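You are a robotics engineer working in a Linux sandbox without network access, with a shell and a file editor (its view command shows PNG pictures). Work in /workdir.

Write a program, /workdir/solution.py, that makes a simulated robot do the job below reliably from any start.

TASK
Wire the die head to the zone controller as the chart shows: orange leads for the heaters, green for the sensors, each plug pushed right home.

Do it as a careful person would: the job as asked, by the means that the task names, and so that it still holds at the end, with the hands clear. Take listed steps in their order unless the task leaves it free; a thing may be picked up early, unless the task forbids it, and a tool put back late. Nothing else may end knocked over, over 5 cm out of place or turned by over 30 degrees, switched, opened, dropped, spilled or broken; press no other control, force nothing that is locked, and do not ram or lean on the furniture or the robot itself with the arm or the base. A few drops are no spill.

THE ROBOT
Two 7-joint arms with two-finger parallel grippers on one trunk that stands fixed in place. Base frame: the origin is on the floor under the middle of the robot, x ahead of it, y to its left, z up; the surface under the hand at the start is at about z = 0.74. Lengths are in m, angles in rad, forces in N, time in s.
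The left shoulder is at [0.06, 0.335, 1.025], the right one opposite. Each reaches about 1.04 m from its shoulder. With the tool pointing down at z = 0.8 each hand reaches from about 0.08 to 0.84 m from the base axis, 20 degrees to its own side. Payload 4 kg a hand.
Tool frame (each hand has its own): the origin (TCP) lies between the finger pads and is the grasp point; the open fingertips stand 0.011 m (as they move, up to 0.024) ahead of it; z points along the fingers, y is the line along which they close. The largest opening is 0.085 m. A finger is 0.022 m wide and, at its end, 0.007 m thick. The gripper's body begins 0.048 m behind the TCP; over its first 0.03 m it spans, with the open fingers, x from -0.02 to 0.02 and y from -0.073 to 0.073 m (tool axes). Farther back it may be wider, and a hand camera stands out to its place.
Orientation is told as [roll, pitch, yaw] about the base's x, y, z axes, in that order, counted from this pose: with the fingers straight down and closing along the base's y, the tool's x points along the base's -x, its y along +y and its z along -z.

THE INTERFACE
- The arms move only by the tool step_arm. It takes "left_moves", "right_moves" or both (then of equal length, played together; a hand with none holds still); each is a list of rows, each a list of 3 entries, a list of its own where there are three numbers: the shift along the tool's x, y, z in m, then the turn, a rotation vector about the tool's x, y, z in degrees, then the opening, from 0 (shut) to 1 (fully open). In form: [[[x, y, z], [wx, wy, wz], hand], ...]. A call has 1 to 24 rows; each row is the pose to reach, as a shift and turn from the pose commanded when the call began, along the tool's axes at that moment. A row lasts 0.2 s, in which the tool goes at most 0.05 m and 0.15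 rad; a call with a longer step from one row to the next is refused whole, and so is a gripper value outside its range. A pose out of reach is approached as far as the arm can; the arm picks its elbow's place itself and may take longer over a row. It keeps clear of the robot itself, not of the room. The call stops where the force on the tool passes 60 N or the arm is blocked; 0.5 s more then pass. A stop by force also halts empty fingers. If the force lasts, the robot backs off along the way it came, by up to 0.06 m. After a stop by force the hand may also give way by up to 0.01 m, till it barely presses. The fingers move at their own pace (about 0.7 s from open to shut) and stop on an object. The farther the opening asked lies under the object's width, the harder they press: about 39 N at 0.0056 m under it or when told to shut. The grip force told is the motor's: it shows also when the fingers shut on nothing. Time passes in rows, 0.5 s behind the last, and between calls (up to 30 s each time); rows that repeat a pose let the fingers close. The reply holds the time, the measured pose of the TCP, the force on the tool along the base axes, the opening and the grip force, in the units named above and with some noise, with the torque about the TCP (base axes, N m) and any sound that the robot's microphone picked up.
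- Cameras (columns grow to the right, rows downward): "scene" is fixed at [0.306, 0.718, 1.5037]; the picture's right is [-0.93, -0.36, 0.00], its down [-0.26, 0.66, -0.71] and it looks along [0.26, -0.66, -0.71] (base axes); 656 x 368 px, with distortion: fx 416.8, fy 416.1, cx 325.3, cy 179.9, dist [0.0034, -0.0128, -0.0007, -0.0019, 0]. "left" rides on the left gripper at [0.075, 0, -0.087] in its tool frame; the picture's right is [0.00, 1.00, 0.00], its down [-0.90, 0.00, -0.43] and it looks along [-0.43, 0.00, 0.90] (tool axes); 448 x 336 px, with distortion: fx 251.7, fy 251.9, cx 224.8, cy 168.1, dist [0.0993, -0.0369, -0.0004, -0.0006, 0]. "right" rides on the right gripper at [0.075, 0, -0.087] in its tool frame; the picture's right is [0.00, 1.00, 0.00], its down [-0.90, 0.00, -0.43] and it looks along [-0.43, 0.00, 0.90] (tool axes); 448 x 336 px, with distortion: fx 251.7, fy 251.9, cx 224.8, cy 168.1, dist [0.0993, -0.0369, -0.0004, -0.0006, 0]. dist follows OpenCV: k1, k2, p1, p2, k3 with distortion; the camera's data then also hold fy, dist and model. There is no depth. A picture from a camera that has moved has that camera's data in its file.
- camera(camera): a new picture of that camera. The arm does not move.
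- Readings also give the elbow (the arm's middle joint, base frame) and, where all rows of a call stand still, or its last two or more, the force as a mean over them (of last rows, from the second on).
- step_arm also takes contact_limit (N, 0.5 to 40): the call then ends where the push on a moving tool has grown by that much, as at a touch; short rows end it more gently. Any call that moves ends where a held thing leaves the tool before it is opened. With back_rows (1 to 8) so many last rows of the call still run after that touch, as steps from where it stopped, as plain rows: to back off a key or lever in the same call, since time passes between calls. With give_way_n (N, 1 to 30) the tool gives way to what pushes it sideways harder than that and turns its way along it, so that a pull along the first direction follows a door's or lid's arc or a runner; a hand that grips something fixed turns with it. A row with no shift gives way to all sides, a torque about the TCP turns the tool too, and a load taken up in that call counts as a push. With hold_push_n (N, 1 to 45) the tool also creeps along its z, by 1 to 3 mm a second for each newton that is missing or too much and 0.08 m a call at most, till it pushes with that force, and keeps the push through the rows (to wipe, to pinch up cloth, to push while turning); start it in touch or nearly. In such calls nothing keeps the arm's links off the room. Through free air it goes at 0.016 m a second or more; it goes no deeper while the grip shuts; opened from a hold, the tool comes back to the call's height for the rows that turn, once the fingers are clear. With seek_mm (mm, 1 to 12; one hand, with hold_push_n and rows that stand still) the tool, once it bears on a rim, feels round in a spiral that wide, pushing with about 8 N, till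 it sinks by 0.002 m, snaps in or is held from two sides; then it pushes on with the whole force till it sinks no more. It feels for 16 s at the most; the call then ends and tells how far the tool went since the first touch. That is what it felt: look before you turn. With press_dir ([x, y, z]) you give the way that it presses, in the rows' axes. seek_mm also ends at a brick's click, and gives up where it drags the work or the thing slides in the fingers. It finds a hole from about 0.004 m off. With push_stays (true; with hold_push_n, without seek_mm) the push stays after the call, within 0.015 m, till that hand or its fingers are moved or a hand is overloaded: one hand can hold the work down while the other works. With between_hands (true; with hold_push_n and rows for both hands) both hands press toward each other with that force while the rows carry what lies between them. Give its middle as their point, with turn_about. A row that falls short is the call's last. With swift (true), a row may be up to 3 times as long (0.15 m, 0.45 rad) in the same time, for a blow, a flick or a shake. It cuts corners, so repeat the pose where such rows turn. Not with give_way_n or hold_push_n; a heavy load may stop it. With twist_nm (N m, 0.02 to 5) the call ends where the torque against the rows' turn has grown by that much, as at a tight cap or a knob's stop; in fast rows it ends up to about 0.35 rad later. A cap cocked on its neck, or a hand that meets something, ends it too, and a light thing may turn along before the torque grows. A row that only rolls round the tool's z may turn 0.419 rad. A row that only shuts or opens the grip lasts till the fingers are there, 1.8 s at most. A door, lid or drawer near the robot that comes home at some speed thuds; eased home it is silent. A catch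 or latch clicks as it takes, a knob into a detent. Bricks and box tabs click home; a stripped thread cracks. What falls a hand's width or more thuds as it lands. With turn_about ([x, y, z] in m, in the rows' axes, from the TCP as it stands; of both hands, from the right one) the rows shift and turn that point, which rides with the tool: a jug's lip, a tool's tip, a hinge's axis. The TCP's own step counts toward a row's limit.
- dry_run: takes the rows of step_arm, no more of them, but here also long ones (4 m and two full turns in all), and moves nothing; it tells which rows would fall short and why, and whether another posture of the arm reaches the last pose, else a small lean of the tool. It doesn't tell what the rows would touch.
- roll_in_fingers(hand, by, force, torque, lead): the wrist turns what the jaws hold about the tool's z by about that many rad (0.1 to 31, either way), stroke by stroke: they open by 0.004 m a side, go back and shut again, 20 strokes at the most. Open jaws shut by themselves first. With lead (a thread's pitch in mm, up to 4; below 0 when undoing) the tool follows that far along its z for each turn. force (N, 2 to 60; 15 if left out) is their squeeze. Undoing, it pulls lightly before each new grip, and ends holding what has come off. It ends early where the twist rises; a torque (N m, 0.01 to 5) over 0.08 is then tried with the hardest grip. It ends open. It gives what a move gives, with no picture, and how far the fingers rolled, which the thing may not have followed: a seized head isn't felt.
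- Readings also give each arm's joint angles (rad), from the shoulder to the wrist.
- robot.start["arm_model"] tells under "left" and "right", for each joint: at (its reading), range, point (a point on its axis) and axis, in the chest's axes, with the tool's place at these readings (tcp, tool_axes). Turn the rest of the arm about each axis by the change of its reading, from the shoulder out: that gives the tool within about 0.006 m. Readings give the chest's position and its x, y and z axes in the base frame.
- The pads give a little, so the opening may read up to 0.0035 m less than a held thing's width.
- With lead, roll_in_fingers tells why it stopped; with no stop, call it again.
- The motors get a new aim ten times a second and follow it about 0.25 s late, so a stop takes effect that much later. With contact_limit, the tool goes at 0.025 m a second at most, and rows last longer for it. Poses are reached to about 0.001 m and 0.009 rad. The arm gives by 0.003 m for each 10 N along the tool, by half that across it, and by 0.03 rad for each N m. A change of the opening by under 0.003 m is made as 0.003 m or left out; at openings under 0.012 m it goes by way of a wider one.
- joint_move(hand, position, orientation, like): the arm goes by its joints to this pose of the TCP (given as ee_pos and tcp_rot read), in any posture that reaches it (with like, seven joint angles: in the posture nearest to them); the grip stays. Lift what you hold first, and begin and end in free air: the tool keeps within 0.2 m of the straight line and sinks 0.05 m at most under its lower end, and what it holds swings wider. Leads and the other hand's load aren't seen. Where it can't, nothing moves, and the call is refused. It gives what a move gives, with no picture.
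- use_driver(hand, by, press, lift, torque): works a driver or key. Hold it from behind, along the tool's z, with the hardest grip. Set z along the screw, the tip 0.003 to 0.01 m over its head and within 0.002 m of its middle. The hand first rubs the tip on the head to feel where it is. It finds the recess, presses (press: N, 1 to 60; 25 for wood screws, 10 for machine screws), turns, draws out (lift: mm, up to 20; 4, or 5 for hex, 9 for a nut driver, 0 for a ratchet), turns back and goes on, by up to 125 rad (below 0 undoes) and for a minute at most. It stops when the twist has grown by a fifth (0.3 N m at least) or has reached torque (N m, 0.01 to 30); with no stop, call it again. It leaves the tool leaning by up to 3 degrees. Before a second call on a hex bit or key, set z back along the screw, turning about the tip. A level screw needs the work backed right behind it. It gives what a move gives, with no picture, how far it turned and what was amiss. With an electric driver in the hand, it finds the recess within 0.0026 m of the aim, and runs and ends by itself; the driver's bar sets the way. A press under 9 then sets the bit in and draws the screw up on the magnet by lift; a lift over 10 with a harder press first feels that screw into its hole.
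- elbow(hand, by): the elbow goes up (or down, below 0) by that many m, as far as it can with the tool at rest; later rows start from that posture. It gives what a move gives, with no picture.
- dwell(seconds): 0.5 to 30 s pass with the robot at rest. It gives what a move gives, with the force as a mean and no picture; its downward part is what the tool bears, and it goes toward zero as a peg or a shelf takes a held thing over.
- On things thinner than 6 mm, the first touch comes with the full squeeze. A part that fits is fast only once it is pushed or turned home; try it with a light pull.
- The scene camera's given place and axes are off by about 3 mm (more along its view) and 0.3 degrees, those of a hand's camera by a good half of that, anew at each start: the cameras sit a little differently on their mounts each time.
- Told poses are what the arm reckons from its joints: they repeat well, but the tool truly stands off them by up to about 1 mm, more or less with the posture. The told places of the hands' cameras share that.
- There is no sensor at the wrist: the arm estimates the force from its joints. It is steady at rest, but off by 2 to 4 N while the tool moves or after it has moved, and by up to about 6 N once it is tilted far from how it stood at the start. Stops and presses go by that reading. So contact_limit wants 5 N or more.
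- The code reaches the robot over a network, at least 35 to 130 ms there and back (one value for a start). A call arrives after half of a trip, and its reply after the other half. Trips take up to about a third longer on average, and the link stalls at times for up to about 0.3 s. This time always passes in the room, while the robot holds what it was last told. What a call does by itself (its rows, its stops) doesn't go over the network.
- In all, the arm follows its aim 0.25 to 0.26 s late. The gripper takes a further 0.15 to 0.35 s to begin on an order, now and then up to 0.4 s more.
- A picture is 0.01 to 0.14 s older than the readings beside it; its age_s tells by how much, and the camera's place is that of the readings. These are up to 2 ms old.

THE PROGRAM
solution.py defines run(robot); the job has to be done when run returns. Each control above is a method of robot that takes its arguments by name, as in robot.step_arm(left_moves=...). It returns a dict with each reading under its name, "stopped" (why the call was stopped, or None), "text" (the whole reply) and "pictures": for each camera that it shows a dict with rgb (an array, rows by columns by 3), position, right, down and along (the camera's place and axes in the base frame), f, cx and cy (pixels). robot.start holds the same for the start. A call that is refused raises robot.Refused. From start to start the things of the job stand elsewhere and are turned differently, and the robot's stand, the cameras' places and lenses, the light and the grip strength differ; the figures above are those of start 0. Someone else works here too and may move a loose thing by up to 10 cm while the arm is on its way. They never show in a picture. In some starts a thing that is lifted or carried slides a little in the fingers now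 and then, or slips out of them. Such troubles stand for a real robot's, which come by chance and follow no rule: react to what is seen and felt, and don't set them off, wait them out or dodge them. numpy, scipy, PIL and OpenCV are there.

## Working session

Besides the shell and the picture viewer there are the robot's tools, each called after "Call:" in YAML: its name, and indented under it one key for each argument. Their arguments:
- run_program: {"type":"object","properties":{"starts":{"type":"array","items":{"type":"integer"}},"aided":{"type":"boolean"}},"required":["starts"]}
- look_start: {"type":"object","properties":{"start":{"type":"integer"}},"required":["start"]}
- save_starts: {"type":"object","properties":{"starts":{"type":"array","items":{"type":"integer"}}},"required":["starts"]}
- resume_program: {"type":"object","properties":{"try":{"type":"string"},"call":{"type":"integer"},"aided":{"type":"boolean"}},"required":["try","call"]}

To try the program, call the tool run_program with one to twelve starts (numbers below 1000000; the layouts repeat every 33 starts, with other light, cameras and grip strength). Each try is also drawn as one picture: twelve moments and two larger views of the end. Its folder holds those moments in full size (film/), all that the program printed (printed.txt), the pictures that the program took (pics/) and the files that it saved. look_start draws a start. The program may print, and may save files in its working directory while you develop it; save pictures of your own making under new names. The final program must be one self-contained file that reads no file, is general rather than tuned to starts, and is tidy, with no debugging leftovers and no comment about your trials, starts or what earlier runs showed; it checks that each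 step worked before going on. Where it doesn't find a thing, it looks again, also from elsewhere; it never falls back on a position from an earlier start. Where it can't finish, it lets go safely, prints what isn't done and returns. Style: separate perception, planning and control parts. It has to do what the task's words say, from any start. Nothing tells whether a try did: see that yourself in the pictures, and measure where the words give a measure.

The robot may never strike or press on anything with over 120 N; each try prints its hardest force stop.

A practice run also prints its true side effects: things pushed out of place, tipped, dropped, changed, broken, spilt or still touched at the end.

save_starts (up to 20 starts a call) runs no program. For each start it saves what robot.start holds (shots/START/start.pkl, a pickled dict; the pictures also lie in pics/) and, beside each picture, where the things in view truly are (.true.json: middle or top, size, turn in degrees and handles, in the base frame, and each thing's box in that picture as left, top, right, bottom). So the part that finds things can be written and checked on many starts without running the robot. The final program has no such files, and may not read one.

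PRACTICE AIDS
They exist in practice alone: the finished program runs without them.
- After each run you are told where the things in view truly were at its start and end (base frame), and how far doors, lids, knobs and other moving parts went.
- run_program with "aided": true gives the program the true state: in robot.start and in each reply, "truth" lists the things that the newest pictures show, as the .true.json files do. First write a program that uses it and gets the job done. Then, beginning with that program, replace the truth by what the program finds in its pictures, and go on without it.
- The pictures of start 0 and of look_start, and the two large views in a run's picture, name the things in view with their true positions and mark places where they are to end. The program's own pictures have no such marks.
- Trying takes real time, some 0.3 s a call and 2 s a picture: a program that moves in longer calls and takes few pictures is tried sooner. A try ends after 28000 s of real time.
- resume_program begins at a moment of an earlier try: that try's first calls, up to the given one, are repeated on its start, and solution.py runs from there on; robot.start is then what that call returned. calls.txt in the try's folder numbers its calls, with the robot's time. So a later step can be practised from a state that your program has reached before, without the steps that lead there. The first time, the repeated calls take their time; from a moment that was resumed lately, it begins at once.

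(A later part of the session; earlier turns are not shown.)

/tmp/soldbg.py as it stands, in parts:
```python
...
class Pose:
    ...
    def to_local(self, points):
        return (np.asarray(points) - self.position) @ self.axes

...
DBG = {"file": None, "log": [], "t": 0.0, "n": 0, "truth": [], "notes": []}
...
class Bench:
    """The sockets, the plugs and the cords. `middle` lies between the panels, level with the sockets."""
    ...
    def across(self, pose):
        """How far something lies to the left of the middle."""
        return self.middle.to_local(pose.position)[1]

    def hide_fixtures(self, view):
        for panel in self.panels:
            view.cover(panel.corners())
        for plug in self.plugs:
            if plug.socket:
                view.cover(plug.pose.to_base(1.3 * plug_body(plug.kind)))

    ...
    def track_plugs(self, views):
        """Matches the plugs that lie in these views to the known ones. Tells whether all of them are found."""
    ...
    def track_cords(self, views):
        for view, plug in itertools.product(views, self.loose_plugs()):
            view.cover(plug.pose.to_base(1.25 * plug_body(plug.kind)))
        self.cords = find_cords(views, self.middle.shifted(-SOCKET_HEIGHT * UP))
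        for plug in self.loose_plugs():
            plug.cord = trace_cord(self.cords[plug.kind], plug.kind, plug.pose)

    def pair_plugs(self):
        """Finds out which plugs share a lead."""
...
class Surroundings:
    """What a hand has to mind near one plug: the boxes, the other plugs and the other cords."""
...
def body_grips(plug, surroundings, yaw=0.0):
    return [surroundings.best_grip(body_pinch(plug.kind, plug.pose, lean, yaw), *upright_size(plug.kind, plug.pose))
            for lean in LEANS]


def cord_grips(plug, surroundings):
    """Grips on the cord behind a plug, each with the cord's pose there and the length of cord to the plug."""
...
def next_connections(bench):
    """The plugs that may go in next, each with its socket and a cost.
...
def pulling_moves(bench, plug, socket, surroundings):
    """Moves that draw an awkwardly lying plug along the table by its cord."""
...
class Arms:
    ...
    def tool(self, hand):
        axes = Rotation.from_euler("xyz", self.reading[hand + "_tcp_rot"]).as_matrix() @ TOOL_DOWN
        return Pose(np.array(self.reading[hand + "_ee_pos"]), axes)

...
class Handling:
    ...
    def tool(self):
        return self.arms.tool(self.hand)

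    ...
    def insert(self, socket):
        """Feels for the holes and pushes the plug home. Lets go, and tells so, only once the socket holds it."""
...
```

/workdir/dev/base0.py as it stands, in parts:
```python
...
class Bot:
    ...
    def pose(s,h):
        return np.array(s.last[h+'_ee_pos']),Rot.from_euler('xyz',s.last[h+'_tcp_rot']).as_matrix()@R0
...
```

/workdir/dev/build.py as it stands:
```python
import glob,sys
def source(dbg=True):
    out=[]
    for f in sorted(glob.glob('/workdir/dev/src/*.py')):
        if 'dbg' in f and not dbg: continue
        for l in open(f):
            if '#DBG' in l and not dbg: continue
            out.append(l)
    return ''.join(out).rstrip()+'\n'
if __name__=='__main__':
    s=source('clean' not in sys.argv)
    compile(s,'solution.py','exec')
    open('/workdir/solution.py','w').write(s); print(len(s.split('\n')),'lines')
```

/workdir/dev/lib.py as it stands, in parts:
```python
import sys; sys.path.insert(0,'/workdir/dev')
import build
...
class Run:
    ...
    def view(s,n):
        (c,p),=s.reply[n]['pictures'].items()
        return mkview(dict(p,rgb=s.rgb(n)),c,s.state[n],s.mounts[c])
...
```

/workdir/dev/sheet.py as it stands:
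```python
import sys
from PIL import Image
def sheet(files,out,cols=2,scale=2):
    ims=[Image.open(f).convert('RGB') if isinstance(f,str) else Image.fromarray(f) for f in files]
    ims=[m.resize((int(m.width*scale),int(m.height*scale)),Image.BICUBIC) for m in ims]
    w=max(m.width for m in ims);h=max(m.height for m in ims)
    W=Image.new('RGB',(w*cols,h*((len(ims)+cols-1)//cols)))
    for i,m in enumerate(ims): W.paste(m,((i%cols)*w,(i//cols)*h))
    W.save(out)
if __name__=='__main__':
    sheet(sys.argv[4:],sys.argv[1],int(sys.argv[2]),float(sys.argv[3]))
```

```bash
cd /workdir && python3 dev/build.py && cat > /tmp/t2.py <<'E'
import sys; sys.path.insert(0,'/workdir/dev')
from lib import *
import soldbg
soldbg.DBG['file']='off'
for s,y in ((4,-0.36),(13,0.35),(6,-0.35),(7,0.38)):
    r=Run('008_start%d'%s)
    b=Bench(r.panels,[(0,1),(1,0),(2,2)])
    V=[r.view(n) for n in r.cams[-6:]]
    for v in V: b.hide_fixtures(v)
    b.track_plugs(V); b.track_cords(V); b.pair_plugs()
    p=min(b.plugs,key=lambda p:abs(b.across(p.pose)-y)); S=Surroundings(b,p)
    print(s,b.middle.position,b.middle.to_local(p.pose.position),round(np.degrees(p.pose.yaw)),b.middle.to_local(p.partner.pose.position),len(p.cord))
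    print('  conn',[(round(b.across(q.pose),2),b.sockets.index(k),round(c,2)) for q,k,c in next_connections(b) if q in(p,p.partner)])
    print('  body',[round(g.risk,1) for g in body_grips(p,S)],'cord',[(round(l,2),round(g.risk,1)) for g,c,l in cord_grips(p,S)][::2])
    k=[k for q,k,c in next_connections(b) if q is p][0]
    for m in sorted(pulling_moves(b,p,k,S),key=lambda m:m.cost)[:3]: print('   ',m.hand,b.middle.to_local(m.grip.tool.position),b.middle.to_local(m.end.position),round(m.grip.risk,2),round(m.cost,2))
E
python3 /tmp/t2.py
```

```text
1707 lines
4 [0.6143 0.1015 0.7905] [ 0.0799 -0.36   -0.0433] -35 [ 0.0338 -0.433  -0.0433] 31
  conn [(np.float64(-0.36), 5, np.float64(1.48)), (np.float64(-0.36), 11, np.float64(1.19)), (np.float64(-0.43), 5, np.float64(3.62)), (np.float64(-0.43), 11, np.float64(3.21))]
  body [np.float64(200.0), np.float64(200.2), np.float64(200.3)] cord [(np.float64(0.04), np.float64(201.0)), (np.float64(0.04), np.float64(201.0)), (np.float64(0.07), np.float64(201.0)), (np.float64(0.07), np.float64(201.0)), (np.float64(0.11), np.float64(201.0)), (np.float64(0.11), np.float64(201.0)), (np.float64(0.14), np.float64(201.0)), (np.float64(0.14), np.float64(201.0)), (np.float64(0.17), np.float64(0.0)), (np.float64(0.17), np.float64(200.0))]
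    left [-0.0509 -0.2977 -0.0235] [-0.1867 -0.234  -0.0185] 0.0 2.87
    right [-0.0717 -0.2849 -0.0253] [-0.2014 -0.2095 -0.0203] 0.0 2.89
    left [-0.0717 -0.2849 -0.0253] [-0.2214 -0.2964 -0.0203] 0.0 2.97
13 [0.6663 0.0514 0.7919] [ 0.0658  0.3457 -0.0413] 18 [ 0.0383  0.428  -0.0413] 43
  conn [(np.float64(0.43), 2, np.float64(3.19)), (np.float64(0.43), 6, np.float64(3.64)), (np.float64(0.35), 2, np.float64(1.16)), (np.float64(0.35), 6, np.float64(1.47))]
  body [np.float64(200.0), np.float64(201.0), np.float64(200.4)] cord [(np.float64(0.04), np.float64(201.0)), (np.float64(0.04), np.float64(201.0)), (np.float64(0.07), np.float64(201.0)), (np.float64(0.07), np.float64(201.0)), (np.float64(0.1), np.float64(201.0)), (np.float64(0.1), np.float64(201.0)), (np.float64(0.14), np.float64(0.0)), (np.float64(0.14), np.float64(201.0)), (np.float64(0.17), np.float64(0.1)), (np.float64(0.17), np.float64(0.1))]
    left [-0.0652  0.3046 -0.0253] [-0.2066  0.2547 -0.0203] 0.0 4.14
    left [-0.0939  0.2901 -0.0253] [-0.2434  0.3044 -0.0203] 0.08 5.2
    left [-0.0419  0.3102 -0.0235] [-0.14    0.1945 -0.0185] 1.0 6.55
6 [ 0.5645 -0.0479  0.7905] [ 0.0573 -0.35   -0.0433] -1 [ 0.0574 -0.437  -0.0433] 38
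  conn [(np.float64(-0.35), 5, np.float64(1.87)), (np.float64(-0.35), 11, np.float64(1.18)), (np.float64(-0.44), 5, np.float64(3.9)), (np.float64(-0.44), 11, np.float64(3.16))]
  body [np.float64(200.0), np.float64(200.2), np.float64(200.8)] cord [(np.float64(0.04), np.float64(200.0)), (np.float64(0.04), np.float64(200.0)), (np.float64(0.07), np.float64(201.0)), (np.float64(0.07), np.float64(201.0)), (np.float64(0.1), np.float64(0.1)), (np.float64(0.1), np.float64(101.0)), (np.float64(0.14), np.float64(0.0)), (np.float64(0.14), np.float64(0.0)), (np.float64(0.17), np.float64(0.0)), (np.float64(0.17), np.float64(0.0))]
    right [-0.0481 -0.3512 -0.0253] [-0.1283 -0.4113 -0.0203] 0.12 2.48
    right [-0.0801 -0.3539 -0.0253] [-0.1646 -0.4079 -0.0203] 0.0 2.89
    right [-0.112  -0.3479 -0.0253] [-0.2431 -0.4211 -0.0203] 0.0 3.65
7 [0.6634 0.0496 0.789 ] [ 0.0072  0.3815 -0.0413] 19 [-0.0225  0.4627 -0.0413] 47
  conn [(np.float64(0.46), 2, np.float64(3.29)), (np.float64(0.46), 6, np.float64(3.82)), (np.float64(0.38), 2, np.float64(1.27)), (np.float64(0.38), 6, np.float64(2.05))]
  body [np.float64(200.0), np.float64(200.0), np.float64(200.0)] cord [(np.float64(0.04), np.float64(201.0)), (np.float64(0.04), np.float64(201.0)), (np.float64(0.07), np.float64(0.0)), (np.float64(0.07), np.float64(0.0)), (np.float64(0.1), np.float64(0.0)), (np.float64(0.1), np.float64(0.0)), (np.float64(0.14), np.float64(0.0)), (np.float64(0.14), np.float64(0.0)), (np.float64(0.17), np.float64(0.1)), (np.float64(0.17), np.float64(0.2))]
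    left [-0.0614  0.356  -0.0253] [-0.1168  0.3329 -0.0203] 0.0 1.94
    left [-0.0916  0.3452 -0.0253] [-0.1497  0.3303 -0.0203] 0.0 2.0
    left [-0.1225  0.3367 -0.0253] [-0.1783  0.3146 -0.0203] 0.0 2.83
```

```bash
cd /workdir && ls dev/src && wc -l dev/src/* && cat dev/src/00_head.py dev/src/01_dbg.py dev/src/10_view.py dev/src/20_panels.py
```

```text
00_head.py
01_dbg.py
10_view.py
20_panels.py
25_chart.py
30_plugs.py
40_cords.py
50_bench.py
60_plan.py
70_arms.py
75_handle.py
80_job.py
  189 dev/src/00_head.py
   43 dev/src/01_dbg.py
   75 dev/src/10_view.py
  122 dev/src/20_panels.py
   68 dev/src/25_chart.py
  238 dev/src/30_plugs.py
   52 dev/src/40_cords.py
  135 dev/src/50_bench.py
  300 dev/src/60_plan.py
  139 dev/src/70_arms.py
  179 dev/src/75_handle.py
  166 dev/src/80_job.py
 1706 total
"""Wires the die head to the zone controller as the chart shows.

Perception finds the socket panels, reads the chart and the labels, and finds the plugs and their cords.
Planning picks the next plug, its socket and a hand with room to grasp it.
Control carries the plug over, pushes it home and checks that it is fast.
Lengths are in m, angles in rad and forces in N; places are in the base frame unless noted.
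"""
import functools
import itertools
from dataclasses import dataclass, field

import cv2
import numpy as np
from scipy import ndimage
from scipy.optimize import least_squares, linear_sum_assignment, minimize
from scipy.spatial import cKDTree
from scipy.spatial.transform import Rotation

# ----------------------------------------------------------------------------------------------------------------------
# Dimensions of the parts, and geometry
# ----------------------------------------------------------------------------------------------------------------------

HANDS = ("left", "right")
SIDE = {"left": 1.0, "right": -1.0}
SHOULDER = {hand: np.array([0.06, SIDE[hand] * 0.335, 1.025]) for hand in HANDS}
UP = np.array([0.0, 0.0, 1.0])
TOOL_DOWN = np.diag([-1.0, 1.0, -1.0])

ROUGH_TABLE_Z = 0.74
SOCKET_HEIGHT = 0.0503
SOCKET_PITCH = 0.046
SOCKET_COUNT = 6
BOX_SIZE = np.array([0.125, 0.30, 0.12])
CORD_WIDTH = 0.004
CORD_LENGTH = 0.53
FULL_OPENING = 0.085


@dataclass(frozen=True, eq=False)
class Kind:
    """A kind of lead. Its plug's frame lies in the middle of the body, with x toward the pins."""
    name: str
    warmth_sign: float
    is_round: bool
    half_width: float
    half_height: float
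    pins: tuple
    pin_radius: float
    half_length: float = 0.0138
    pin_length: float = 0.0122
    tail_length: float = 0.0243

    @property
    def other(self):
        return SENSOR if self is HEATER else HEATER


HEATER = Kind("heater", 1.0, True, 0.009, 0.009, (0.0,), 0.0043)
SENSOR = Kind("sensor", -1.0, False, 0.0125, 0.007, (-0.0055, 0.0055), 0.002)
KINDS = (HEATER, SENSOR)


def heading(yaw):
    return np.array([np.cos(yaw), np.sin(yaw), 0.0])


def wrapped(angle):
    return (angle + np.pi) % (2 * np.pi) - np.pi


def turned(yaw=0.0, pitch=0.0, roll=0.0):
    """Axes rolled about x, then pitched (x rising), then turned about the vertical."""
    return Rotation.from_euler("xyz", [roll, -pitch, yaw]).as_matrix()


def tool_axes(yaw=0.0, lean=0.0):
    """Tool axes with the fingers down, leaning toward the heading `yaw`."""
    return turned(yaw, lean) @ TOOL_DOWN


@dataclass
class Pose:
    position: np.ndarray
    axes: np.ndarray

    def to_base(self, points):
        return np.asarray(points) @ self.axes.T + self.position

    def to_local(self, points):
        return (np.asarray(points) - self.position) @ self.axes

    def shifted(self, shift):
        return Pose(self.position + shift, self.axes)

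    def backed(self, distance):
        """A tool's pose, drawn back along its fingers."""
        return self.shifted(-distance * self.axes[:, 2])

    def times(self, other):
        return Pose(self.to_base(other.position), self.axes @ other.axes)

    def inverse(self):
        return Pose(-self.position @ self.axes, self.axes.T)

    def toward(self, other, share):
        turn = Rotation.from_matrix(self.axes.T @ other.axes).as_rotvec()
        return Pose(self.position + share * (other.position - self.position),
                    self.axes @ Rotation.from_rotvec(share * turn).as_matrix())

    def distance(self, other):
        return float(np.linalg.norm(self.position - other.position))

    def angle(self, other):
        return float(Rotation.from_matrix(self.axes.T @ other.axes).magnitude())

    @property
    def yaw(self):
        return float(np.arctan2(self.axes[1, 0], self.axes[0, 0]))

    @property
    def pitch(self):
        return float(np.arcsin(np.clip(self.axes[2, 0], -1.0, 1.0)))


def camera_at(place, lean):
    """The tool pose that puts the hand's camera at this place."""
    axes = tool_axes(lean=lean)
    return Pose(np.array(place) - axes @ (0.075, 0.0, -0.087), axes)


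def fingertip_depth(opening):
    """How far the fingertips stand ahead of the TCP; they swing on links 0.057 long."""
    return np.sqrt(0.057 ** 2 - (opening / 2 - 0.0058) ** 2) - 0.0326


def gripper_blocks(opening):
    """The gripper as blocks in the tool frame: three for a finger, then the body with the camera.

    Each block runs between two rectangles (z, x from, x to, y from, y to) and has its mirror image at -y.
    """
    tip, inner = fingertip_depth(opening), opening / 2
    finger = [(tip, -0.011, 0.011, inner, inner + 0.008), (tip - 0.036, -0.0115, 0.0115, inner, inner + 0.014),
              (tip - 0.046, -0.0175, 0.0175, inner - 0.002, inner + 0.032),
              (-0.062, -0.02, 0.02, 0.45 * inner, 0.065 + 0.2 * inner), (-0.1, -0.02, 0.02, 0.0, 0.06)]
    return np.array([*zip(finger, finger[1:]),
                     ((-0.048, -0.018, 0.018, 0.0, 0.02), (-0.1, -0.02, 0.02, 0.0, 0.04)),
                     ((-0.1, -0.04, 0.04, 0.0, 0.042), (-0.25, -0.04, 0.04, 0.0, 0.042)),
                     ((-0.082, -0.056, -0.03, 0.0, 0.02), (-0.12, -0.056, -0.03, 0.0, 0.02)),
                     ((-0.084, 0.065, 0.098, 0.0, 0.017), (-0.12, 0.04, 0.098, 0.0, 0.017)),
                     ((-0.135, 0.04, 0.082, 0.0, 0.05), (-0.172, 0.04, 0.082, 0.0, 0.05))])


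def gripper_gap(tool, opening, points):
    """About how near the points come to the gripper and to the space between its fingers; below 0 if inside."""
    local = tool.to_local(points)
    x, y, z = local[np.all(np.abs(local - (0.0, 0.0, -0.1)) < (0.13, 0.11, 0.17), axis=1)].T
    gap = 0.03
    for front, back in gripper_blocks(opening):
        share = np.clip((z - front[0]) / (back[0] - front[0]), 0.0, 1.0)
        _, x_from, x_to, _, y_to = front[:, None] + share * (back - front)[:, None]
        beyond = np.max([z - front[0], back[0] - z, x_from - x, x - x_to, np.abs(y) - y_to], axis=0)
        gap = beyond.min(initial=gap)
    return gap


def round_part(*ends):
    """The corners of a round part that runs along x between these (x, radius)."""
    angles = np.linspace(0, 2 * np.pi, 12, endpoint=False)
    return np.array([(x, radius * np.cos(angle), radius * np.sin(angle)) for x, radius in ends for angle in angles])


@functools.cache
def plug_body(kind):
    """The corners of a plug's body, in the plug's frame."""
    corners = round_part((-1, 1), (1, 1)) if kind.is_round else np.array(list(itertools.product((-1, 1), repeat=3)))
    return corners * (kind.half_length, kind.half_width, kind.half_height)


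@functools.cache
def plug_tail(kind):
    """The corners of the black boot behind a plug's body, and those of the first bit of cord."""
    return (round_part((-kind.half_length, 0.0039), (-kind.tail_length, 0.0027)),
            round_part((-kind.tail_length, CORD_WIDTH / 2), (-kind.tail_length - 0.006, CORD_WIDTH / 2)))


class Trouble(Exception):
    """Something that the job needs can't be found or done."""


import pickle, time, os, traceback
np.set_printoptions(precision=4, suppress=True, linewidth=220)
VERBOSE = True
TEST_PUSH = (2, 7)
DBG = {"file": None, "log": [], "t": 0.0, "n": 0, "truth": [], "notes": []}
def debug(*a):
    if DBG["file"] == "off": return
    print("[%.0f #%d]" % (DBG["t"], DBG["n"]), *[round(float(x), 4) if isinstance(x, (float, np.floating)) else x for x in a], file=DBG["file"], flush=True)
def note(tag, data):
    DBG["notes"].append((DBG["n"], tag, pickle.dumps(plain(data))))
def plain(x):
    if isinstance(x, Pose): return ("pose", x.position, x.axes)
    if isinstance(x, Kind): return x.name
    if isinstance(x, (list, tuple)): return [plain(y) for y in x]
    if isinstance(x, dict): return {k: plain(y) for k, y in x.items()}
    return x
class Spy:
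    def __init__(s, robot):
        s.robot, s.start, s.Refused = robot, robot.start, robot.Refused
        DBG["file"] = open("dbg.txt", "w")
    def __getattr__(s, name):
        def call(**kw):
            r = getattr(s.robot, name)(**kw)
            DBG["n"] += 1
            DBG["t"] = r.get("t", DBG["t"])
            if name == "camera": DBG["truth"] = r.get("truth", [])
            e = {k: v for k, v in r.items() if k not in ("pictures", "truth")}
            if name == "camera": e["truth"] = r.get("truth", []); e["pictures"] = {c: {k: v for k, v in p.items() if k != "rgb"} for c, p in r["pictures"].items()}
            DBG["log"].append((DBG["n"], name, kw, e))
            if r.get("stopped") or r.get("heard"): debug("  ~", name, r.get("stopped"), r.get("heard"))
            return r
        return call
def dump():
    pickle.dump({"log": DBG["log"], "notes": DBG["notes"]}, open("log.pkl", "wb"))
def truth_of(kind, place):
    T = [t for t in DBG["truth"] if t["name"].endswith(kind.name + " plug")]
    return min(T, key=lambda t: np.linalg.norm(np.array(t["centre"]) - place)) if T else None
def versus(kind, pose):
    t = truth_of(kind, pose.position)
    if t is None: return ""
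    return "truth-est %s yaw %.0f tilt %s" % (np.round(pose.to_local(t["centre"]) * 1000, 1), np.degrees(wrapped(np.radians(t["yaw"] + 90) - pose.yaw)), t.get("tilt"))


# ----------------------------------------------------------------------------------------------------------------------
# Perception: pictures
# ----------------------------------------------------------------------------------------------------------------------

class View:
    """A hand camera's picture. `warmth` is about 1 on orange, -1 on green and 0 on grey."""

    def __init__(self, picture, hand, tool, opening, mount_error):
        self.hand, self.tool = hand, tool
        self.rgb = np.asarray(picture["rgb"], np.float32)
        u, _, v = np.linalg.svd(np.array([picture["right"], picture["down"], picture["along"]], float).T)
        self.told = Pose(np.array(picture["position"], float), u @ v)
        self.focal = np.array([picture["f"], picture.get("fy", picture["f"])])
        self.centre = np.array([picture["cx"], picture["cy"]])
        self.distortion = np.array(picture.get("dist", np.zeros(5)), float)
        self.correct(mount_error)
        self.grey = self.rgb.mean(axis=2)
        smooth = cv2.GaussianBlur(self.rgb, (0, 0), 0.6) + 6.0
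        ratio = np.log(smooth[..., 0] / smooth[..., 1])
        self.warmth = (ratio - np.median(ratio[self.grey > np.median(self.grey)])) / 0.6
        self.tinged = {kind: cv2.dilate(colour_share(self.warmth, kind), np.ones((3, 3))) for kind in KINDS}
        self.clear = np.ones(self.grey.shape, np.float32)
        for block, side in itertools.product(gripper_blocks(opening)[:3], (-1, 1)):
            self.cover(tool.to_base([(x, side * y, z) for z, *span in block for x in span[:2] for y in span[2:]]))

    def cover(self, corners):
        """Marks what lies behind this convex body as hidden."""
        outline = cv2.convexHull(np.round(self.project(corners) * 8).astype(np.int32))
        cv2.fillConvexPoly(self.clear, outline, 0.0, shift=3)

    def correct(self, mount_error):
        self.pose = self.told.times(Pose(mount_error[:3], Rotation.from_rotvec(mount_error[3:]).as_matrix()))

    def project(self, points):
        local = self.pose.to_local(points)
        depth = np.maximum(local[..., 2], 1e-4)
        x, y = np.clip(local[..., 0] / depth, -1.4, 1.4), np.clip(local[..., 1] / depth, -1.2, 1.2)
        k1, k2, p1, p2, k3 = self.distortion
        r2 = x * x + y * y
        gain = 1 + r2 * (k1 + r2 * (k2 + r2 * k3))
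        bent = np.stack([x * gain + 2 * p1 * x * y + p2 * (r2 + 2 * x * x),
                         y * gain + p1 * (r2 + 2 * y * y) + 2 * p2 * x * y], axis=-1)
        return bent * self.focal + self.centre

    def rays(self, pixels):
        normal = (np.reshape(pixels, (-1, 1, 2)) - self.centre) / self.focal
        plain = cv2.undistortPoints(normal, np.eye(3), self.distortion).reshape(-1, 2)
        return np.c_[plain, np.ones(len(plain))] @ self.pose.axes.T

    def sees(self, points):
        return self.sample(self.clear, points) > 0.99

    def sample(self, channel, points):
        return sample_at(channel, self.project(points))


def sample_at(channel, pixels):
    return ndimage.map_coordinates(channel, pixels.reshape(-1, 2).T[::-1], order=1).reshape(pixels.shape[:-1])


def plane_grid(origin, across, down, columns, rows):
    """Points origin + column * across + row * down, as an image of places."""
    return origin + np.asarray(columns)[None, :, None] * across + np.asarray(rows)[:, None, None] * down


def colour_share(warmth, kind):
    """How surely a pixel has the colour of this kind of lead, from 0 to 1."""
    return np.clip((kind.warmth_sign * warmth - 0.15) / 0.4, 0.0, 1.0)


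def peak_offset(before, at, after):
    bend = before - 2 * at + after
    return 0.5 * (before - after) / bend if bend < 0 else 0.0


# ----------------------------------------------------------------------------------------------------------------------
# Perception: the socket panels
# ----------------------------------------------------------------------------------------------------------------------

@dataclass(eq=False)
class Panel:
    """The front of a box. Its frame lies in the middle of the row of sockets, with x into the box."""
    pose: Pose

    def socket(self, index):
        return self.pose.times(Pose(np.array([0.0, socket_offset(index), 0.0]), np.eye(3)))

    def corners(self):
        return self.pose.to_base((np.array(list(itertools.product((0, 1), (-0.5, 0.5), (0, 1)))) * BOX_SIZE
                                  - SOCKET_HEIGHT * UP))

    def surface(self):
        """Points all over the front, the sides and the top of the box."""
        shares = np.stack(np.meshgrid(*[np.linspace(0, 1, int(size / 0.007)) for size in BOX_SIZE]), -1).reshape(-1, 3)
        x, y, z = shares.T
        outer = shares[(x == 0) | (y == 0) | (y == 1) | (z == 1)]
        return self.pose.to_base((outer - (0, 0.5, 0)) * BOX_SIZE - SOCKET_HEIGHT * UP)


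def socket_offset(index):
    return ((SOCKET_COUNT - 1) / 2 - index) * SOCKET_PITCH


def socket_kind(index):
    return KINDS[index % 2]


def socket_plate(pose):
    """The corners of the coloured square round a socket."""
    return pose.to_base(list(itertools.product([0.0], (-0.019, 0.019), (-0.018, 0.018))))


def find_panels(views):
    """The two rows of alternating orange and green sockets, roughly placed, the left one first; or None."""
    step = 0.003
    xs, ys = np.arange(0.40, 0.90, step), np.arange(-0.70, 0.70, step)
    grid = plane_grid((ROUGH_TABLE_Z + SOCKET_HEIGHT) * UP, heading(0), heading(np.pi / 2), xs, ys)
    maps = [{kind: cv2.GaussianBlur(colour_share(view.sample(view.warmth, grid), kind), (0, 0), 0.007 / step)
             for kind in KINDS} for view in views]
    best, best_yaw = np.zeros(grid.shape[:2]), np.zeros(grid.shape[:2])
    for yaw in np.radians(np.arange(-30, 30.1, 1.5)):
        shares = []
        for index in range(SOCKET_COUNT):
            shift = heading(yaw + np.pi / 2) * socket_offset(index) / step
            move = np.array([[1, 0, -shift[0]], [0, 1, -shift[1]]])
            shares.append([cv2.warpAffine(colours[socket_kind(index)], move, (len(xs), len(ys))) for colours in maps])
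        score = (np.min(shares, axis=0) + np.mean(shares, axis=0)).max(axis=0) / 2
        best_yaw[score > best] = yaw
        best = np.maximum(best, score)
    panels = []
    for _ in range(2):
        cell = np.unravel_index(best.argmax(), best.shape)
        if best[cell] < 0.45:
            return None
        panels.append(Panel(Pose(grid[cell], turned(best_yaw[cell]))))
        best[np.abs(ys - grid[cell][1]) < 0.9 * BOX_SIZE[1]] = 0
    return sorted(panels, key=lambda panel: -panel.pose.position[1])


def find_socket(view, socket, kind):
    """The pixel at the middle of a socket that lies near the given pose, or None where it isn't in full view."""
    step = 0.0004
    ticks = np.arange(-75, 76) * step
    grid = plane_grid(socket.position, socket.axes[:, 1], socket.axes[:, 2], ticks, ticks)
    brightness = np.log(view.sample(view.rgb[..., 0 if kind is HEATER else 1], grid) + 6.0).astype(np.float32)
    colour = colour_share(view.sample(view.warmth, grid), kind)
    across, upward = np.meshgrid(ticks[45:-45], ticks[45:-45])
    off_hole = np.min([np.hypot(across - pin, upward) for pin in kind.pins], axis=0) - kind.pin_radius
    pattern = np.clip(off_hole / 0.0012, 0, 1).astype(np.float32)
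    likeness = cv2.matchTemplate(brightness, pattern, cv2.TM_CCOEFF_NORMED)
    surround = cv2.matchTemplate(colour.astype(np.float32), pattern / pattern.sum(), cv2.TM_CCORR)
    likeness[surround < 0.75] = 0
    row, column = np.unravel_index(likeness[1:-1, 1:-1].argmax(), np.array(likeness.shape) - 2) + np.ones(2, int)
    if likeness[row - 1:row + 2, column - 1:column + 2].min() < 0.4:
        return None
    place = (grid[row + 30, column + 30]
             + step * peak_offset(*likeness[row, column - 1:column + 2]) * socket.axes[:, 1]
             + step * peak_offset(*likeness[row - 1:row + 2, column]) * socket.axes[:, 2])
    return view.project(place) if view.sees(grid[row:row + 61:10, column:column + 61:10]).all() else None


def calibrate(views, panels):
    """Fits the panels' poses and the hand cameras' mounting errors to the sockets seen in all views.

    Moves the panels, corrects the views and returns the mounting errors by hand, or None if too little is seen.
    """
    scale = np.r_[np.full(3, 0.0018), np.full(3, 0.0035)]

    def unpack(values):
        for number, panel in enumerate(panels):
            panel.pose = Pose(np.r_[values[3 * number:3 * number + 2], values[6]], turned(values[3 * number + 2]))
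        mounts = dict(zip(HANDS, values[7:].reshape(2, 6) * scale))
        for view in views:
            view.correct(mounts[view.hand])
        return mounts

    def misses(values, sightings):
        unpack(values)
        places = {panel: panel.pose.to_base([[0, socket_offset(index), 0] for index in range(SOCKET_COUNT)])
                  for panel in panels}
        errors = [(view.project(places[panel][index]) - pixel) / 0.4 for view, panel, index, pixel in sightings]
        return np.r_[np.ravel(errors), values[7:], (values[6] - ROUGH_TABLE_Z - SOCKET_HEIGHT) / 0.002]

    values = np.r_[np.ravel([[*panel.pose.position[:2], panel.pose.yaw] for panel in panels]),
                   panels[0].pose.position[2], np.zeros(12)]
    for loss in ("soft_l1", "cauchy", "cauchy"):
        sightings = [(view, panel, index, pixel) for view in views for panel in panels for index in range(SOCKET_COUNT)
                     if view.sees(panel.socket(index).position)
                     and (pixel := find_socket(view, panel.socket(index), socket_kind(index))) is not None]
        if min(sum(sighting[1] is panel for sighting in sightings) for panel in panels) < 5:
            return None
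        fit = least_squares(misses, values, args=(sightings,), loss=loss, f_scale=2.0, x_scale="jac")
        values = fit.x
    debug("calib", len(sightings), np.sqrt(np.mean(fit.fun[:-13] ** 2)) * 0.4, np.abs(fit.fun[:-13]).max() * 0.4, values[:7], (values[7:].reshape(2, 6) * scale * 1000).round(1).tolist())  #DBG
    return unpack(values) if np.median(np.abs(fit.fun[:-13])) < 2.5 else None
```

```bash
cd /workdir && cat dev/src/60_plan.py
```

```text
# ----------------------------------------------------------------------------------------------------------------------
# Planning
# ----------------------------------------------------------------------------------------------------------------------

LEANS = np.radians([12.0, 22.0, 33.0])
SPARE_OPENING = 0.014
THUMB_OPENING = 0.011
EASY_SPAN, WIDEST_SPAN = 0.8 * CORD_LENGTH, 0.87 * CORD_LENGTH
SHIFT_COST = 1.5
# Where the fingers may come down, ahead of and beside the place where they are to shut.
ENTRIES = ([(ahead, 0.0) for ahead in (0.0, -0.015, 0.02, -0.03, 0.035, -0.045, -0.06, -0.08, -0.1)]
           + list(itertools.product((0.0, -0.03, -0.06), (-0.025, 0.025, -0.045, 0.045))))


@dataclass(eq=False)
class Grip:
    """A way to take hold of a plug or its cord.

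    The tool comes down at `entry` from its pose, slides in under any cords that hang there, and shuts on `width`.
    """
    tool: Pose
    entry: np.ndarray
    width: float
    risk: float

    @property
    def is_on_cord(self):
        return self.width == CORD_WIDTH

    def way_in(self):
        entry = self.tool.shifted(self.entry)
        return [entry.backed(0.09), entry.backed(0.02), entry, self.tool.shifted(self.entry[2] * UP), self.tool]

    def way_out(self):
        entry = self.tool.shifted(self.entry * (1, 1, 0) + 0.005 * UP)
        return [self.tool.shifted(0.005 * UP), entry, entry.backed(0.04)]


@dataclass(eq=False)
class Move:
    """A hand takes a plug into `socket` or, with none, to a better place on the table. The tool lets go at `end`."""
    plug: Plug
    hand: str
    grip: Grip
    end: Pose
    socket: Socket
    cost: float


def pinch_pose(place, yaw, lean, width, floor):
    """The tool pose that has this place between the pads, with the fingertips just clear of the floor."""
    axes = tool_axes(yaw, lean)
    ahead = fingertip_depth(width) - (place[2] - floor - 0.0012 - 0.011 * abs(np.sin(lean))) / np.cos(lean)
    return Pose(place - ahead * axes[:, 2], axes)


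def upright_size(kind, pose):
    """A plug's width and height as it lies."""
    size = 2 * kind.half_width, 2 * kind.half_height
    return size[::-1] if is_on_edge(pose) else size


def body_pinch(kind, pose, lean, yaw=0.0):
    """The tool pose that holds a plug just behind its middle, so that the fingers stay clear of the panel."""
    width, height = upright_size(kind, pose)
    place = pose.to_base([-0.004, 0.0, 0.0])
    return pinch_pose(place, pose.yaw + yaw, lean + pose.pitch * np.cos(yaw), width, place[2] - height / 2)


def thumb_pose(socket, way_out, lean):
    """The tool pose in which the fingertips, astride the boot, touch the back of a plug in this socket."""
    axes = tool_axes(socket.pose.yaw, lean)
    back = socket.plug_pose(way_out).to_base([-socket.kind.half_length, 0.0, -0.002])
    return Pose(back - axes @ (-0.011, 0.0, fingertip_depth(THUMB_OPENING)), axes)


def strain(hand, *tools):
    """The cost of reaching these tool poses: small in the middle of the arm's range and very large beyond it."""
    cost = 0.0
    for tool in tools:
        stretch = np.linalg.norm(tool.backed(0.31).position - SHOULDER[hand])
        lean = np.arccos(-tool.axes[2, 2])
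        yaw = abs(wrapped(tool.yaw + np.pi))
        cost += (0.3 * stretch + 2 * max(0.0, stretch - 0.66) + 200 * max(0.0, stretch - 0.725)
                 + lean * (0.3 + 20 * max(0.0, 0.49 - stretch)) + 0.1 * yaw + 10 * max(0.0, yaw - 2.2))
    return cost


def carried(tool, pose, goal):
    """Where the tool is once it has carried what it holds from `pose` to `goal`."""
    return goal.times(pose.inverse()).times(tool)


class Surroundings:
    """What a hand has to mind near one plug: the boxes, the other plugs and the other cords."""

    def __init__(self, bench, plug):
        self.table_z = bench.table_z
        self.solids = np.concatenate([bench.box_points] + [other.surface() for other in bench.plugs if other.socket])
        self.plugs = np.concatenate([np.zeros((0, 3))]
                                    + [other.surface() for other in bench.loose_plugs() if other is not plug])
        alike = bench.cords[plug.kind]
        is_own = cKDTree(plug.cord[:20]).query(alike)[0] < 0.009
        self.cords = np.concatenate([alike[~is_own], bench.cords[plug.kind.other]])

    def risk(self, tool, opening, cords):
        """0 where the hand has room, 1 where it meets a cord, more where it meets a plug or a box."""
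        return (np.clip((0.006 - gripper_gap(tool, opening, cords)) / 0.006, 0.0, 1.0)
                + 2 * np.clip((0.003 - gripper_gap(tool, opening, self.plugs)) / 0.004, 0.0, 1.0)
                + 100 * (gripper_gap(tool, opening, self.solids) < 0.004))

    def best_grip(self, tool, width, height):
        """The least risky way in to this tool pose, round a thing of this width and height."""
        opening, grips = width + SPARE_OPENING, []
        for ahead, beside in ENTRIES:
            risk = 4 * np.hypot(ahead, beside) + 0.1 * (beside != 0)
            if grips and risk > min(grip.risk for grip in grips):
                continue
            entry = turned(tool.yaw + np.pi) @ (ahead, beside, height + 0.003 if beside else 0.005)
            low = self.cords[self.cords[:, 2] < self.table_z + entry[2] + 0.002]
            risk += self.risk(tool.shifted(entry), opening, self.cords) + self.risk(tool, opening, low)
            if risk < 100 and (ahead or beside):
                risk += self.risk(tool.shifted(entry * (0.5, 0.5, 1.0)), opening, low[:0])
            grips.append(Grip(tool, entry, width, risk))
            if gripper_gap(tool, opening, self.solids) < 0.004:
                break
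        return min(grips, key=lambda grip: grip.risk)


def body_grips(plug, surroundings, yaw=0.0):
    return [surroundings.best_grip(body_pinch(plug.kind, plug.pose, lean, yaw), *upright_size(plug.kind, plug.pose))
            for lean in LEANS]


def cord_grips(plug, surroundings):
    """Grips on the cord behind a plug, each with the cord's pose there and the length of cord to the plug."""
    grips = []
    for index in range(2, min(len(plug.cord) - 2, 19), 4):
        place, way = plug.cord[index], plug.cord[index - 2] - plug.cord[index + 2]
        yaw = np.arctan2(way[1], way[0])
        length = plug.kind.tail_length + np.linalg.norm(np.diff(plug.cord[:index + 1], axis=0), axis=1).sum()
        floor = max(surroundings.table_z - 0.001, place[2] - 0.012)
        for turn, lean in itertools.product((0.0, np.pi), (0.05, LEANS[1])):
            grip = surroundings.best_grip(pinch_pose(place, yaw + turn, lean, CORD_WIDTH, floor), CORD_WIDTH, 0.004)
            grips.append((grip, Pose(np.r_[place[:2], floor], turned(yaw)), length))
    return grips


def ferry_strain(kind, pose, socket):
    """The least strain with which one hand takes a plug from this pose to the socket."""
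    flat = Pose(pose.position, turned(pose.yaw))
    tools = [body_pinch(kind, flat, lean) for lean in LEANS]
    return min(strain(hand, tool, carried(tool, flat, socket.plug_pose())) for hand in HANDS for tool in tools)


def lead_openings(bench, lead, socket):
    """The ways to begin a lead that is to join this socket to its partner.

    Each is a plug, its socket, the strain of taking it there, and the further cost for the whole lead. The first
    plug should not drag its partner along, nor cross it, since the twisted cord would lift the partner.
    """
    openings = []
    for (plug, other), goal in itertools.product(itertools.permutations(lead), (socket, socket.partner)):
        side = np.sign(bench.across(plug.pose) - bench.across(other.pose))
        crossing = np.clip(1.0 - side * (bench.across(goal.pose) - bench.across(other.pose)) / 0.05, 0.0, 1.0)
        ends_twisted = side * (bench.across(goal.pose) - bench.across(goal.partner.pose)) < 0
        drag = max(0.0, goal.plug_pose().distance(other.pose) - EASY_SPAN)
        ways = plug.pose.distance(goal.pose) ** 2 + other.pose.distance(goal.partner.pose) ** 2
        cost = 2.5 * crossing + 0.4 * ends_twisted + 15 * drag + 2 * ways
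        openings.append((plug, goal, min(ferry_strain(plug.kind, plug.pose, goal), 2.5),
                         cost + min(ferry_strain(plug.kind, other.pose, goal.partner), 2.5)))
    return openings


def next_connections(bench):
    """The plugs that may go in next, each with its socket and a cost.

    A begun lead is finished first. The others follow from the middle outward, since finished cords hang there.
    """
    paired = [plug for plug in bench.loose_plugs() if plug.partner]
    connections = [(plug, plug.partner.socket.partner, -0.7) for plug in paired if plug.partner.socket]
    for kind in KINDS:
        leads = [(plug, plug.partner) for plug in paired if plug.kind is kind and not plug.partner.socket
                 and bench.across(plug.pose) > bench.across(plug.partner.pose)]
        free = [socket for socket in bench.sockets[:SOCKET_COUNT]
                if socket.kind is kind and not socket.plug and not socket.partner.plug]
        openings = [[lead_openings(bench, lead, socket) for socket in free] for lead in leads]
        costs = [[min(first + further for _, _, first, further in ways) for ways in row] for row in openings]
        for row, column in zip(*linear_sum_assignment(np.reshape(costs, (len(leads), len(free))))):
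            off_middle = abs(np.mean([bench.across(plug.pose) for plug in leads[row]]))
            least = min(further for *_, further in openings[row][column])
            connections += [(plug, goal, further - least + 3 * off_middle)
                            for plug, goal, _, further in openings[row][column] if further < least + 3]
    return connections


def place_cost(bench, plug, socket, surroundings, pose):
    """How awkward it would be to take a plug on from this pose to its socket."""
    span = pose.distance(plug.partner.pose)
    is_twisted = ((bench.across(pose) - bench.across(plug.partner.pose))
                  * (bench.across(socket.pose) - bench.across(socket.partner.pose)) < 0)
    tool = body_pinch(plug.kind, pose, LEANS[0])
    return (2 * pose.distance(plug.pose) + ferry_strain(plug.kind, pose, socket) + 0.3 * is_twisted
            + 6 * max(0.0, span - EASY_SPAN) + 100 * (span > WIDEST_SPAN)
            + min(surroundings.risk(tool, 2 * plug.kind.half_width + 0.03, surroundings.cords), 3.0))


def pulling_moves(bench, plug, socket, surroundings):
    """Moves that draw an awkwardly lying plug along the table by its cord."""
    moves = []
    for grip, cord, length in cord_grips(plug, surroundings):
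        pulls = []
        for turn, distance in itertools.product((-0.6, 0.0, 0.6) if grip.risk < 100 else (), (0.06, 0.1, 0.15)):
            way = heading(cord.yaw + turn)
            goal = Pose(np.r_[(cord.position - distance * way)[:2], bench.table_z + 0.004], turned(cord.yaw + turn))
            end = carried(grip.tool, cord, goal)
            if (bench.middle.to_local(goal.position)[0] > -0.32
                    and goal.distance(plug.partner.pose) + length < WIDEST_SPAN + 0.04):
                pose = lying_pose(plug.kind, goal.position + length * way, goal.yaw, bench.table_z)
                in_the_way = np.mean([surroundings.risk(grip.tool.toward(end, share).shifted(0.012 * UP), CORD_WIDTH,
                                                        surroundings.cords) for share in (0.4, 0.7, 1.0)])
                pulls.append((0.3 * abs(turn) + in_the_way + place_cost(bench, plug, socket, surroundings, pose), end))
        for hand in HANDS if pulls else ():
            cost, end = min(((cost + strain(hand, grip.tool, end), end) for cost, end in pulls), key=lambda way: way[0])
            moves.append(Move(plug, hand, grip, end, None, cost + grip.risk + 0.4 + 3 * length))
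    return moves


def relaying_moves(bench, plug, socket, surroundings):
    """Moves that lift an awkwardly lying plug to a better place. One that stands on edge is tipped over there."""
    grid = itertools.product(np.arange(-0.25, -0.07, 0.035), np.arange(-0.45, 0.46, 0.03))
    poses = [lying_pose(plug.kind, bench.middle.to_base([x, y, 0.0]), bench.middle.yaw, bench.table_z) for x, y in grid]
    places = sorted(((place_cost(bench, plug, socket, surroundings, pose), pose) for pose in poses
                     if pose.distance(plug.pose) > 0.04), key=lambda place: place[0])[:20]
    held = Pose(plug.pose.position, turned(plug.pose.yaw, plug.pose.pitch))
    rolls, rise = ((-0.72, 0.72), 0.018) if is_on_edge(plug.pose) else ((0.0,), 0.0)
    moves = []
    for grip in body_grips(plug, surroundings) + body_grips(plug, surroundings, np.pi):
        ends = [(cost + 0.3 * abs(yaw),
                 carried(grip.tool, held, Pose(pose.position + rise * UP, turned(pose.yaw + yaw, roll=roll))))
                for (cost, pose), yaw, roll in itertools.product(places, (0.0, -1.2, 1.2), rolls)]
        for hand in HANDS if grip.risk < 100 else ():
            cost, end = min(((cost + strain(hand, grip.tool, end), end) for cost, end in ends), key=lambda way: way[0])
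            moves.append(Move(plug, hand, grip, end, None, cost + grip.risk))
    return moves


def plan_moves(bench):
    """The sensible next moves, the most promising first."""
    moves = []
    for plug, socket, order_cost in sorted(next_connections(bench), key=lambda connection: connection[2]):
        if len(moves) > 12 and order_cost > min(move.cost for move in moves) + 1.0:
            break
        surroundings = Surroundings(bench, plug)
        options = []
        for grip, hand in itertools.product([] if is_on_edge(plug.pose) else body_grips(plug, surroundings), HANDS):
            end = carried(grip.tool, Pose(plug.pose.position, turned(plug.pose.yaw, plug.pose.pitch)),
                          socket.plug_pose())
            options.append(Move(plug, hand, grip, end, socket, grip.risk + strain(hand, grip.tool, end)))
        if plug.failed_grips or min((move.cost for move in options), default=np.inf) > SHIFT_COST:
            options += relaying_moves(bench, plug, socket, surroundings)
            options += [] if is_on_edge(plug.pose) and not plug.failed_grips and options else pulling_moves(
                bench, plug, socket, surroundings)
        for move in options:
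            alike = sum(0.3 + 0.5 * (np.linalg.norm(failed.entry - move.grip.entry) < 0.01)
                        for failed in plug.failed_grips if failed.tool.distance(move.grip.tool) < 0.02)
            move.cost += order_cost + alike + 0.2 * len(plug.failed_grips) + 3 * (not plug.is_seen)
            move.cost += 0.0 if move.socket else 0.5 * plug.times_shifted
        moves += options
    return sorted((move for move in moves if move.cost < 20), key=lambda move: move.cost)


def easiest_push(socket):
    """The hand and the lean with which a plug in this socket is most easily pushed."""
    return min(itertools.product(HANDS, LEANS), key=lambda way: strain(way[0], thumb_pose(socket, 0.0, way[1])))


def lifted(bench, tool):
    """The pose above this one at which a plug is carried, in front of the boxes."""
    too_far = max(0.0, bench.middle.to_local(tool.position)[0] + 0.06)
    return tool.shifted((bench.table_z + 0.115 - tool.position[2]) * UP - too_far * bench.middle.axes[:, 0])


def route(bench, move):
    """The tool poses by which a move takes what it holds to just short of its end."""
    way_out = move.grip.way_out()
    if move.grip.is_on_cord:
        return [*way_out[:2], move.end.shifted(0.012 * UP)]
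    if move.socket:
        over_end = move.end.shifted(0.08 * UP - 0.035 * move.socket.pose.axes[:, 0])
        return [*way_out, lifted(bench, way_out[-1]), over_end]
    return [*way_out, lifted(bench, way_out[-1]), lifted(bench, move.end), move.end.shifted(0.02 * UP)]


def survey_stations(bench, stations):
    """For each camera place (x, y, z, lean) on the left, the tool poses of the two hands, mirrored about the middle."""
    return [{hand: [bench.middle.times(camera_at([x, SIDE[hand] * y, z], np.radians(lean)))] for hand in HANDS}
            for x, y, z, lean in stations]
```

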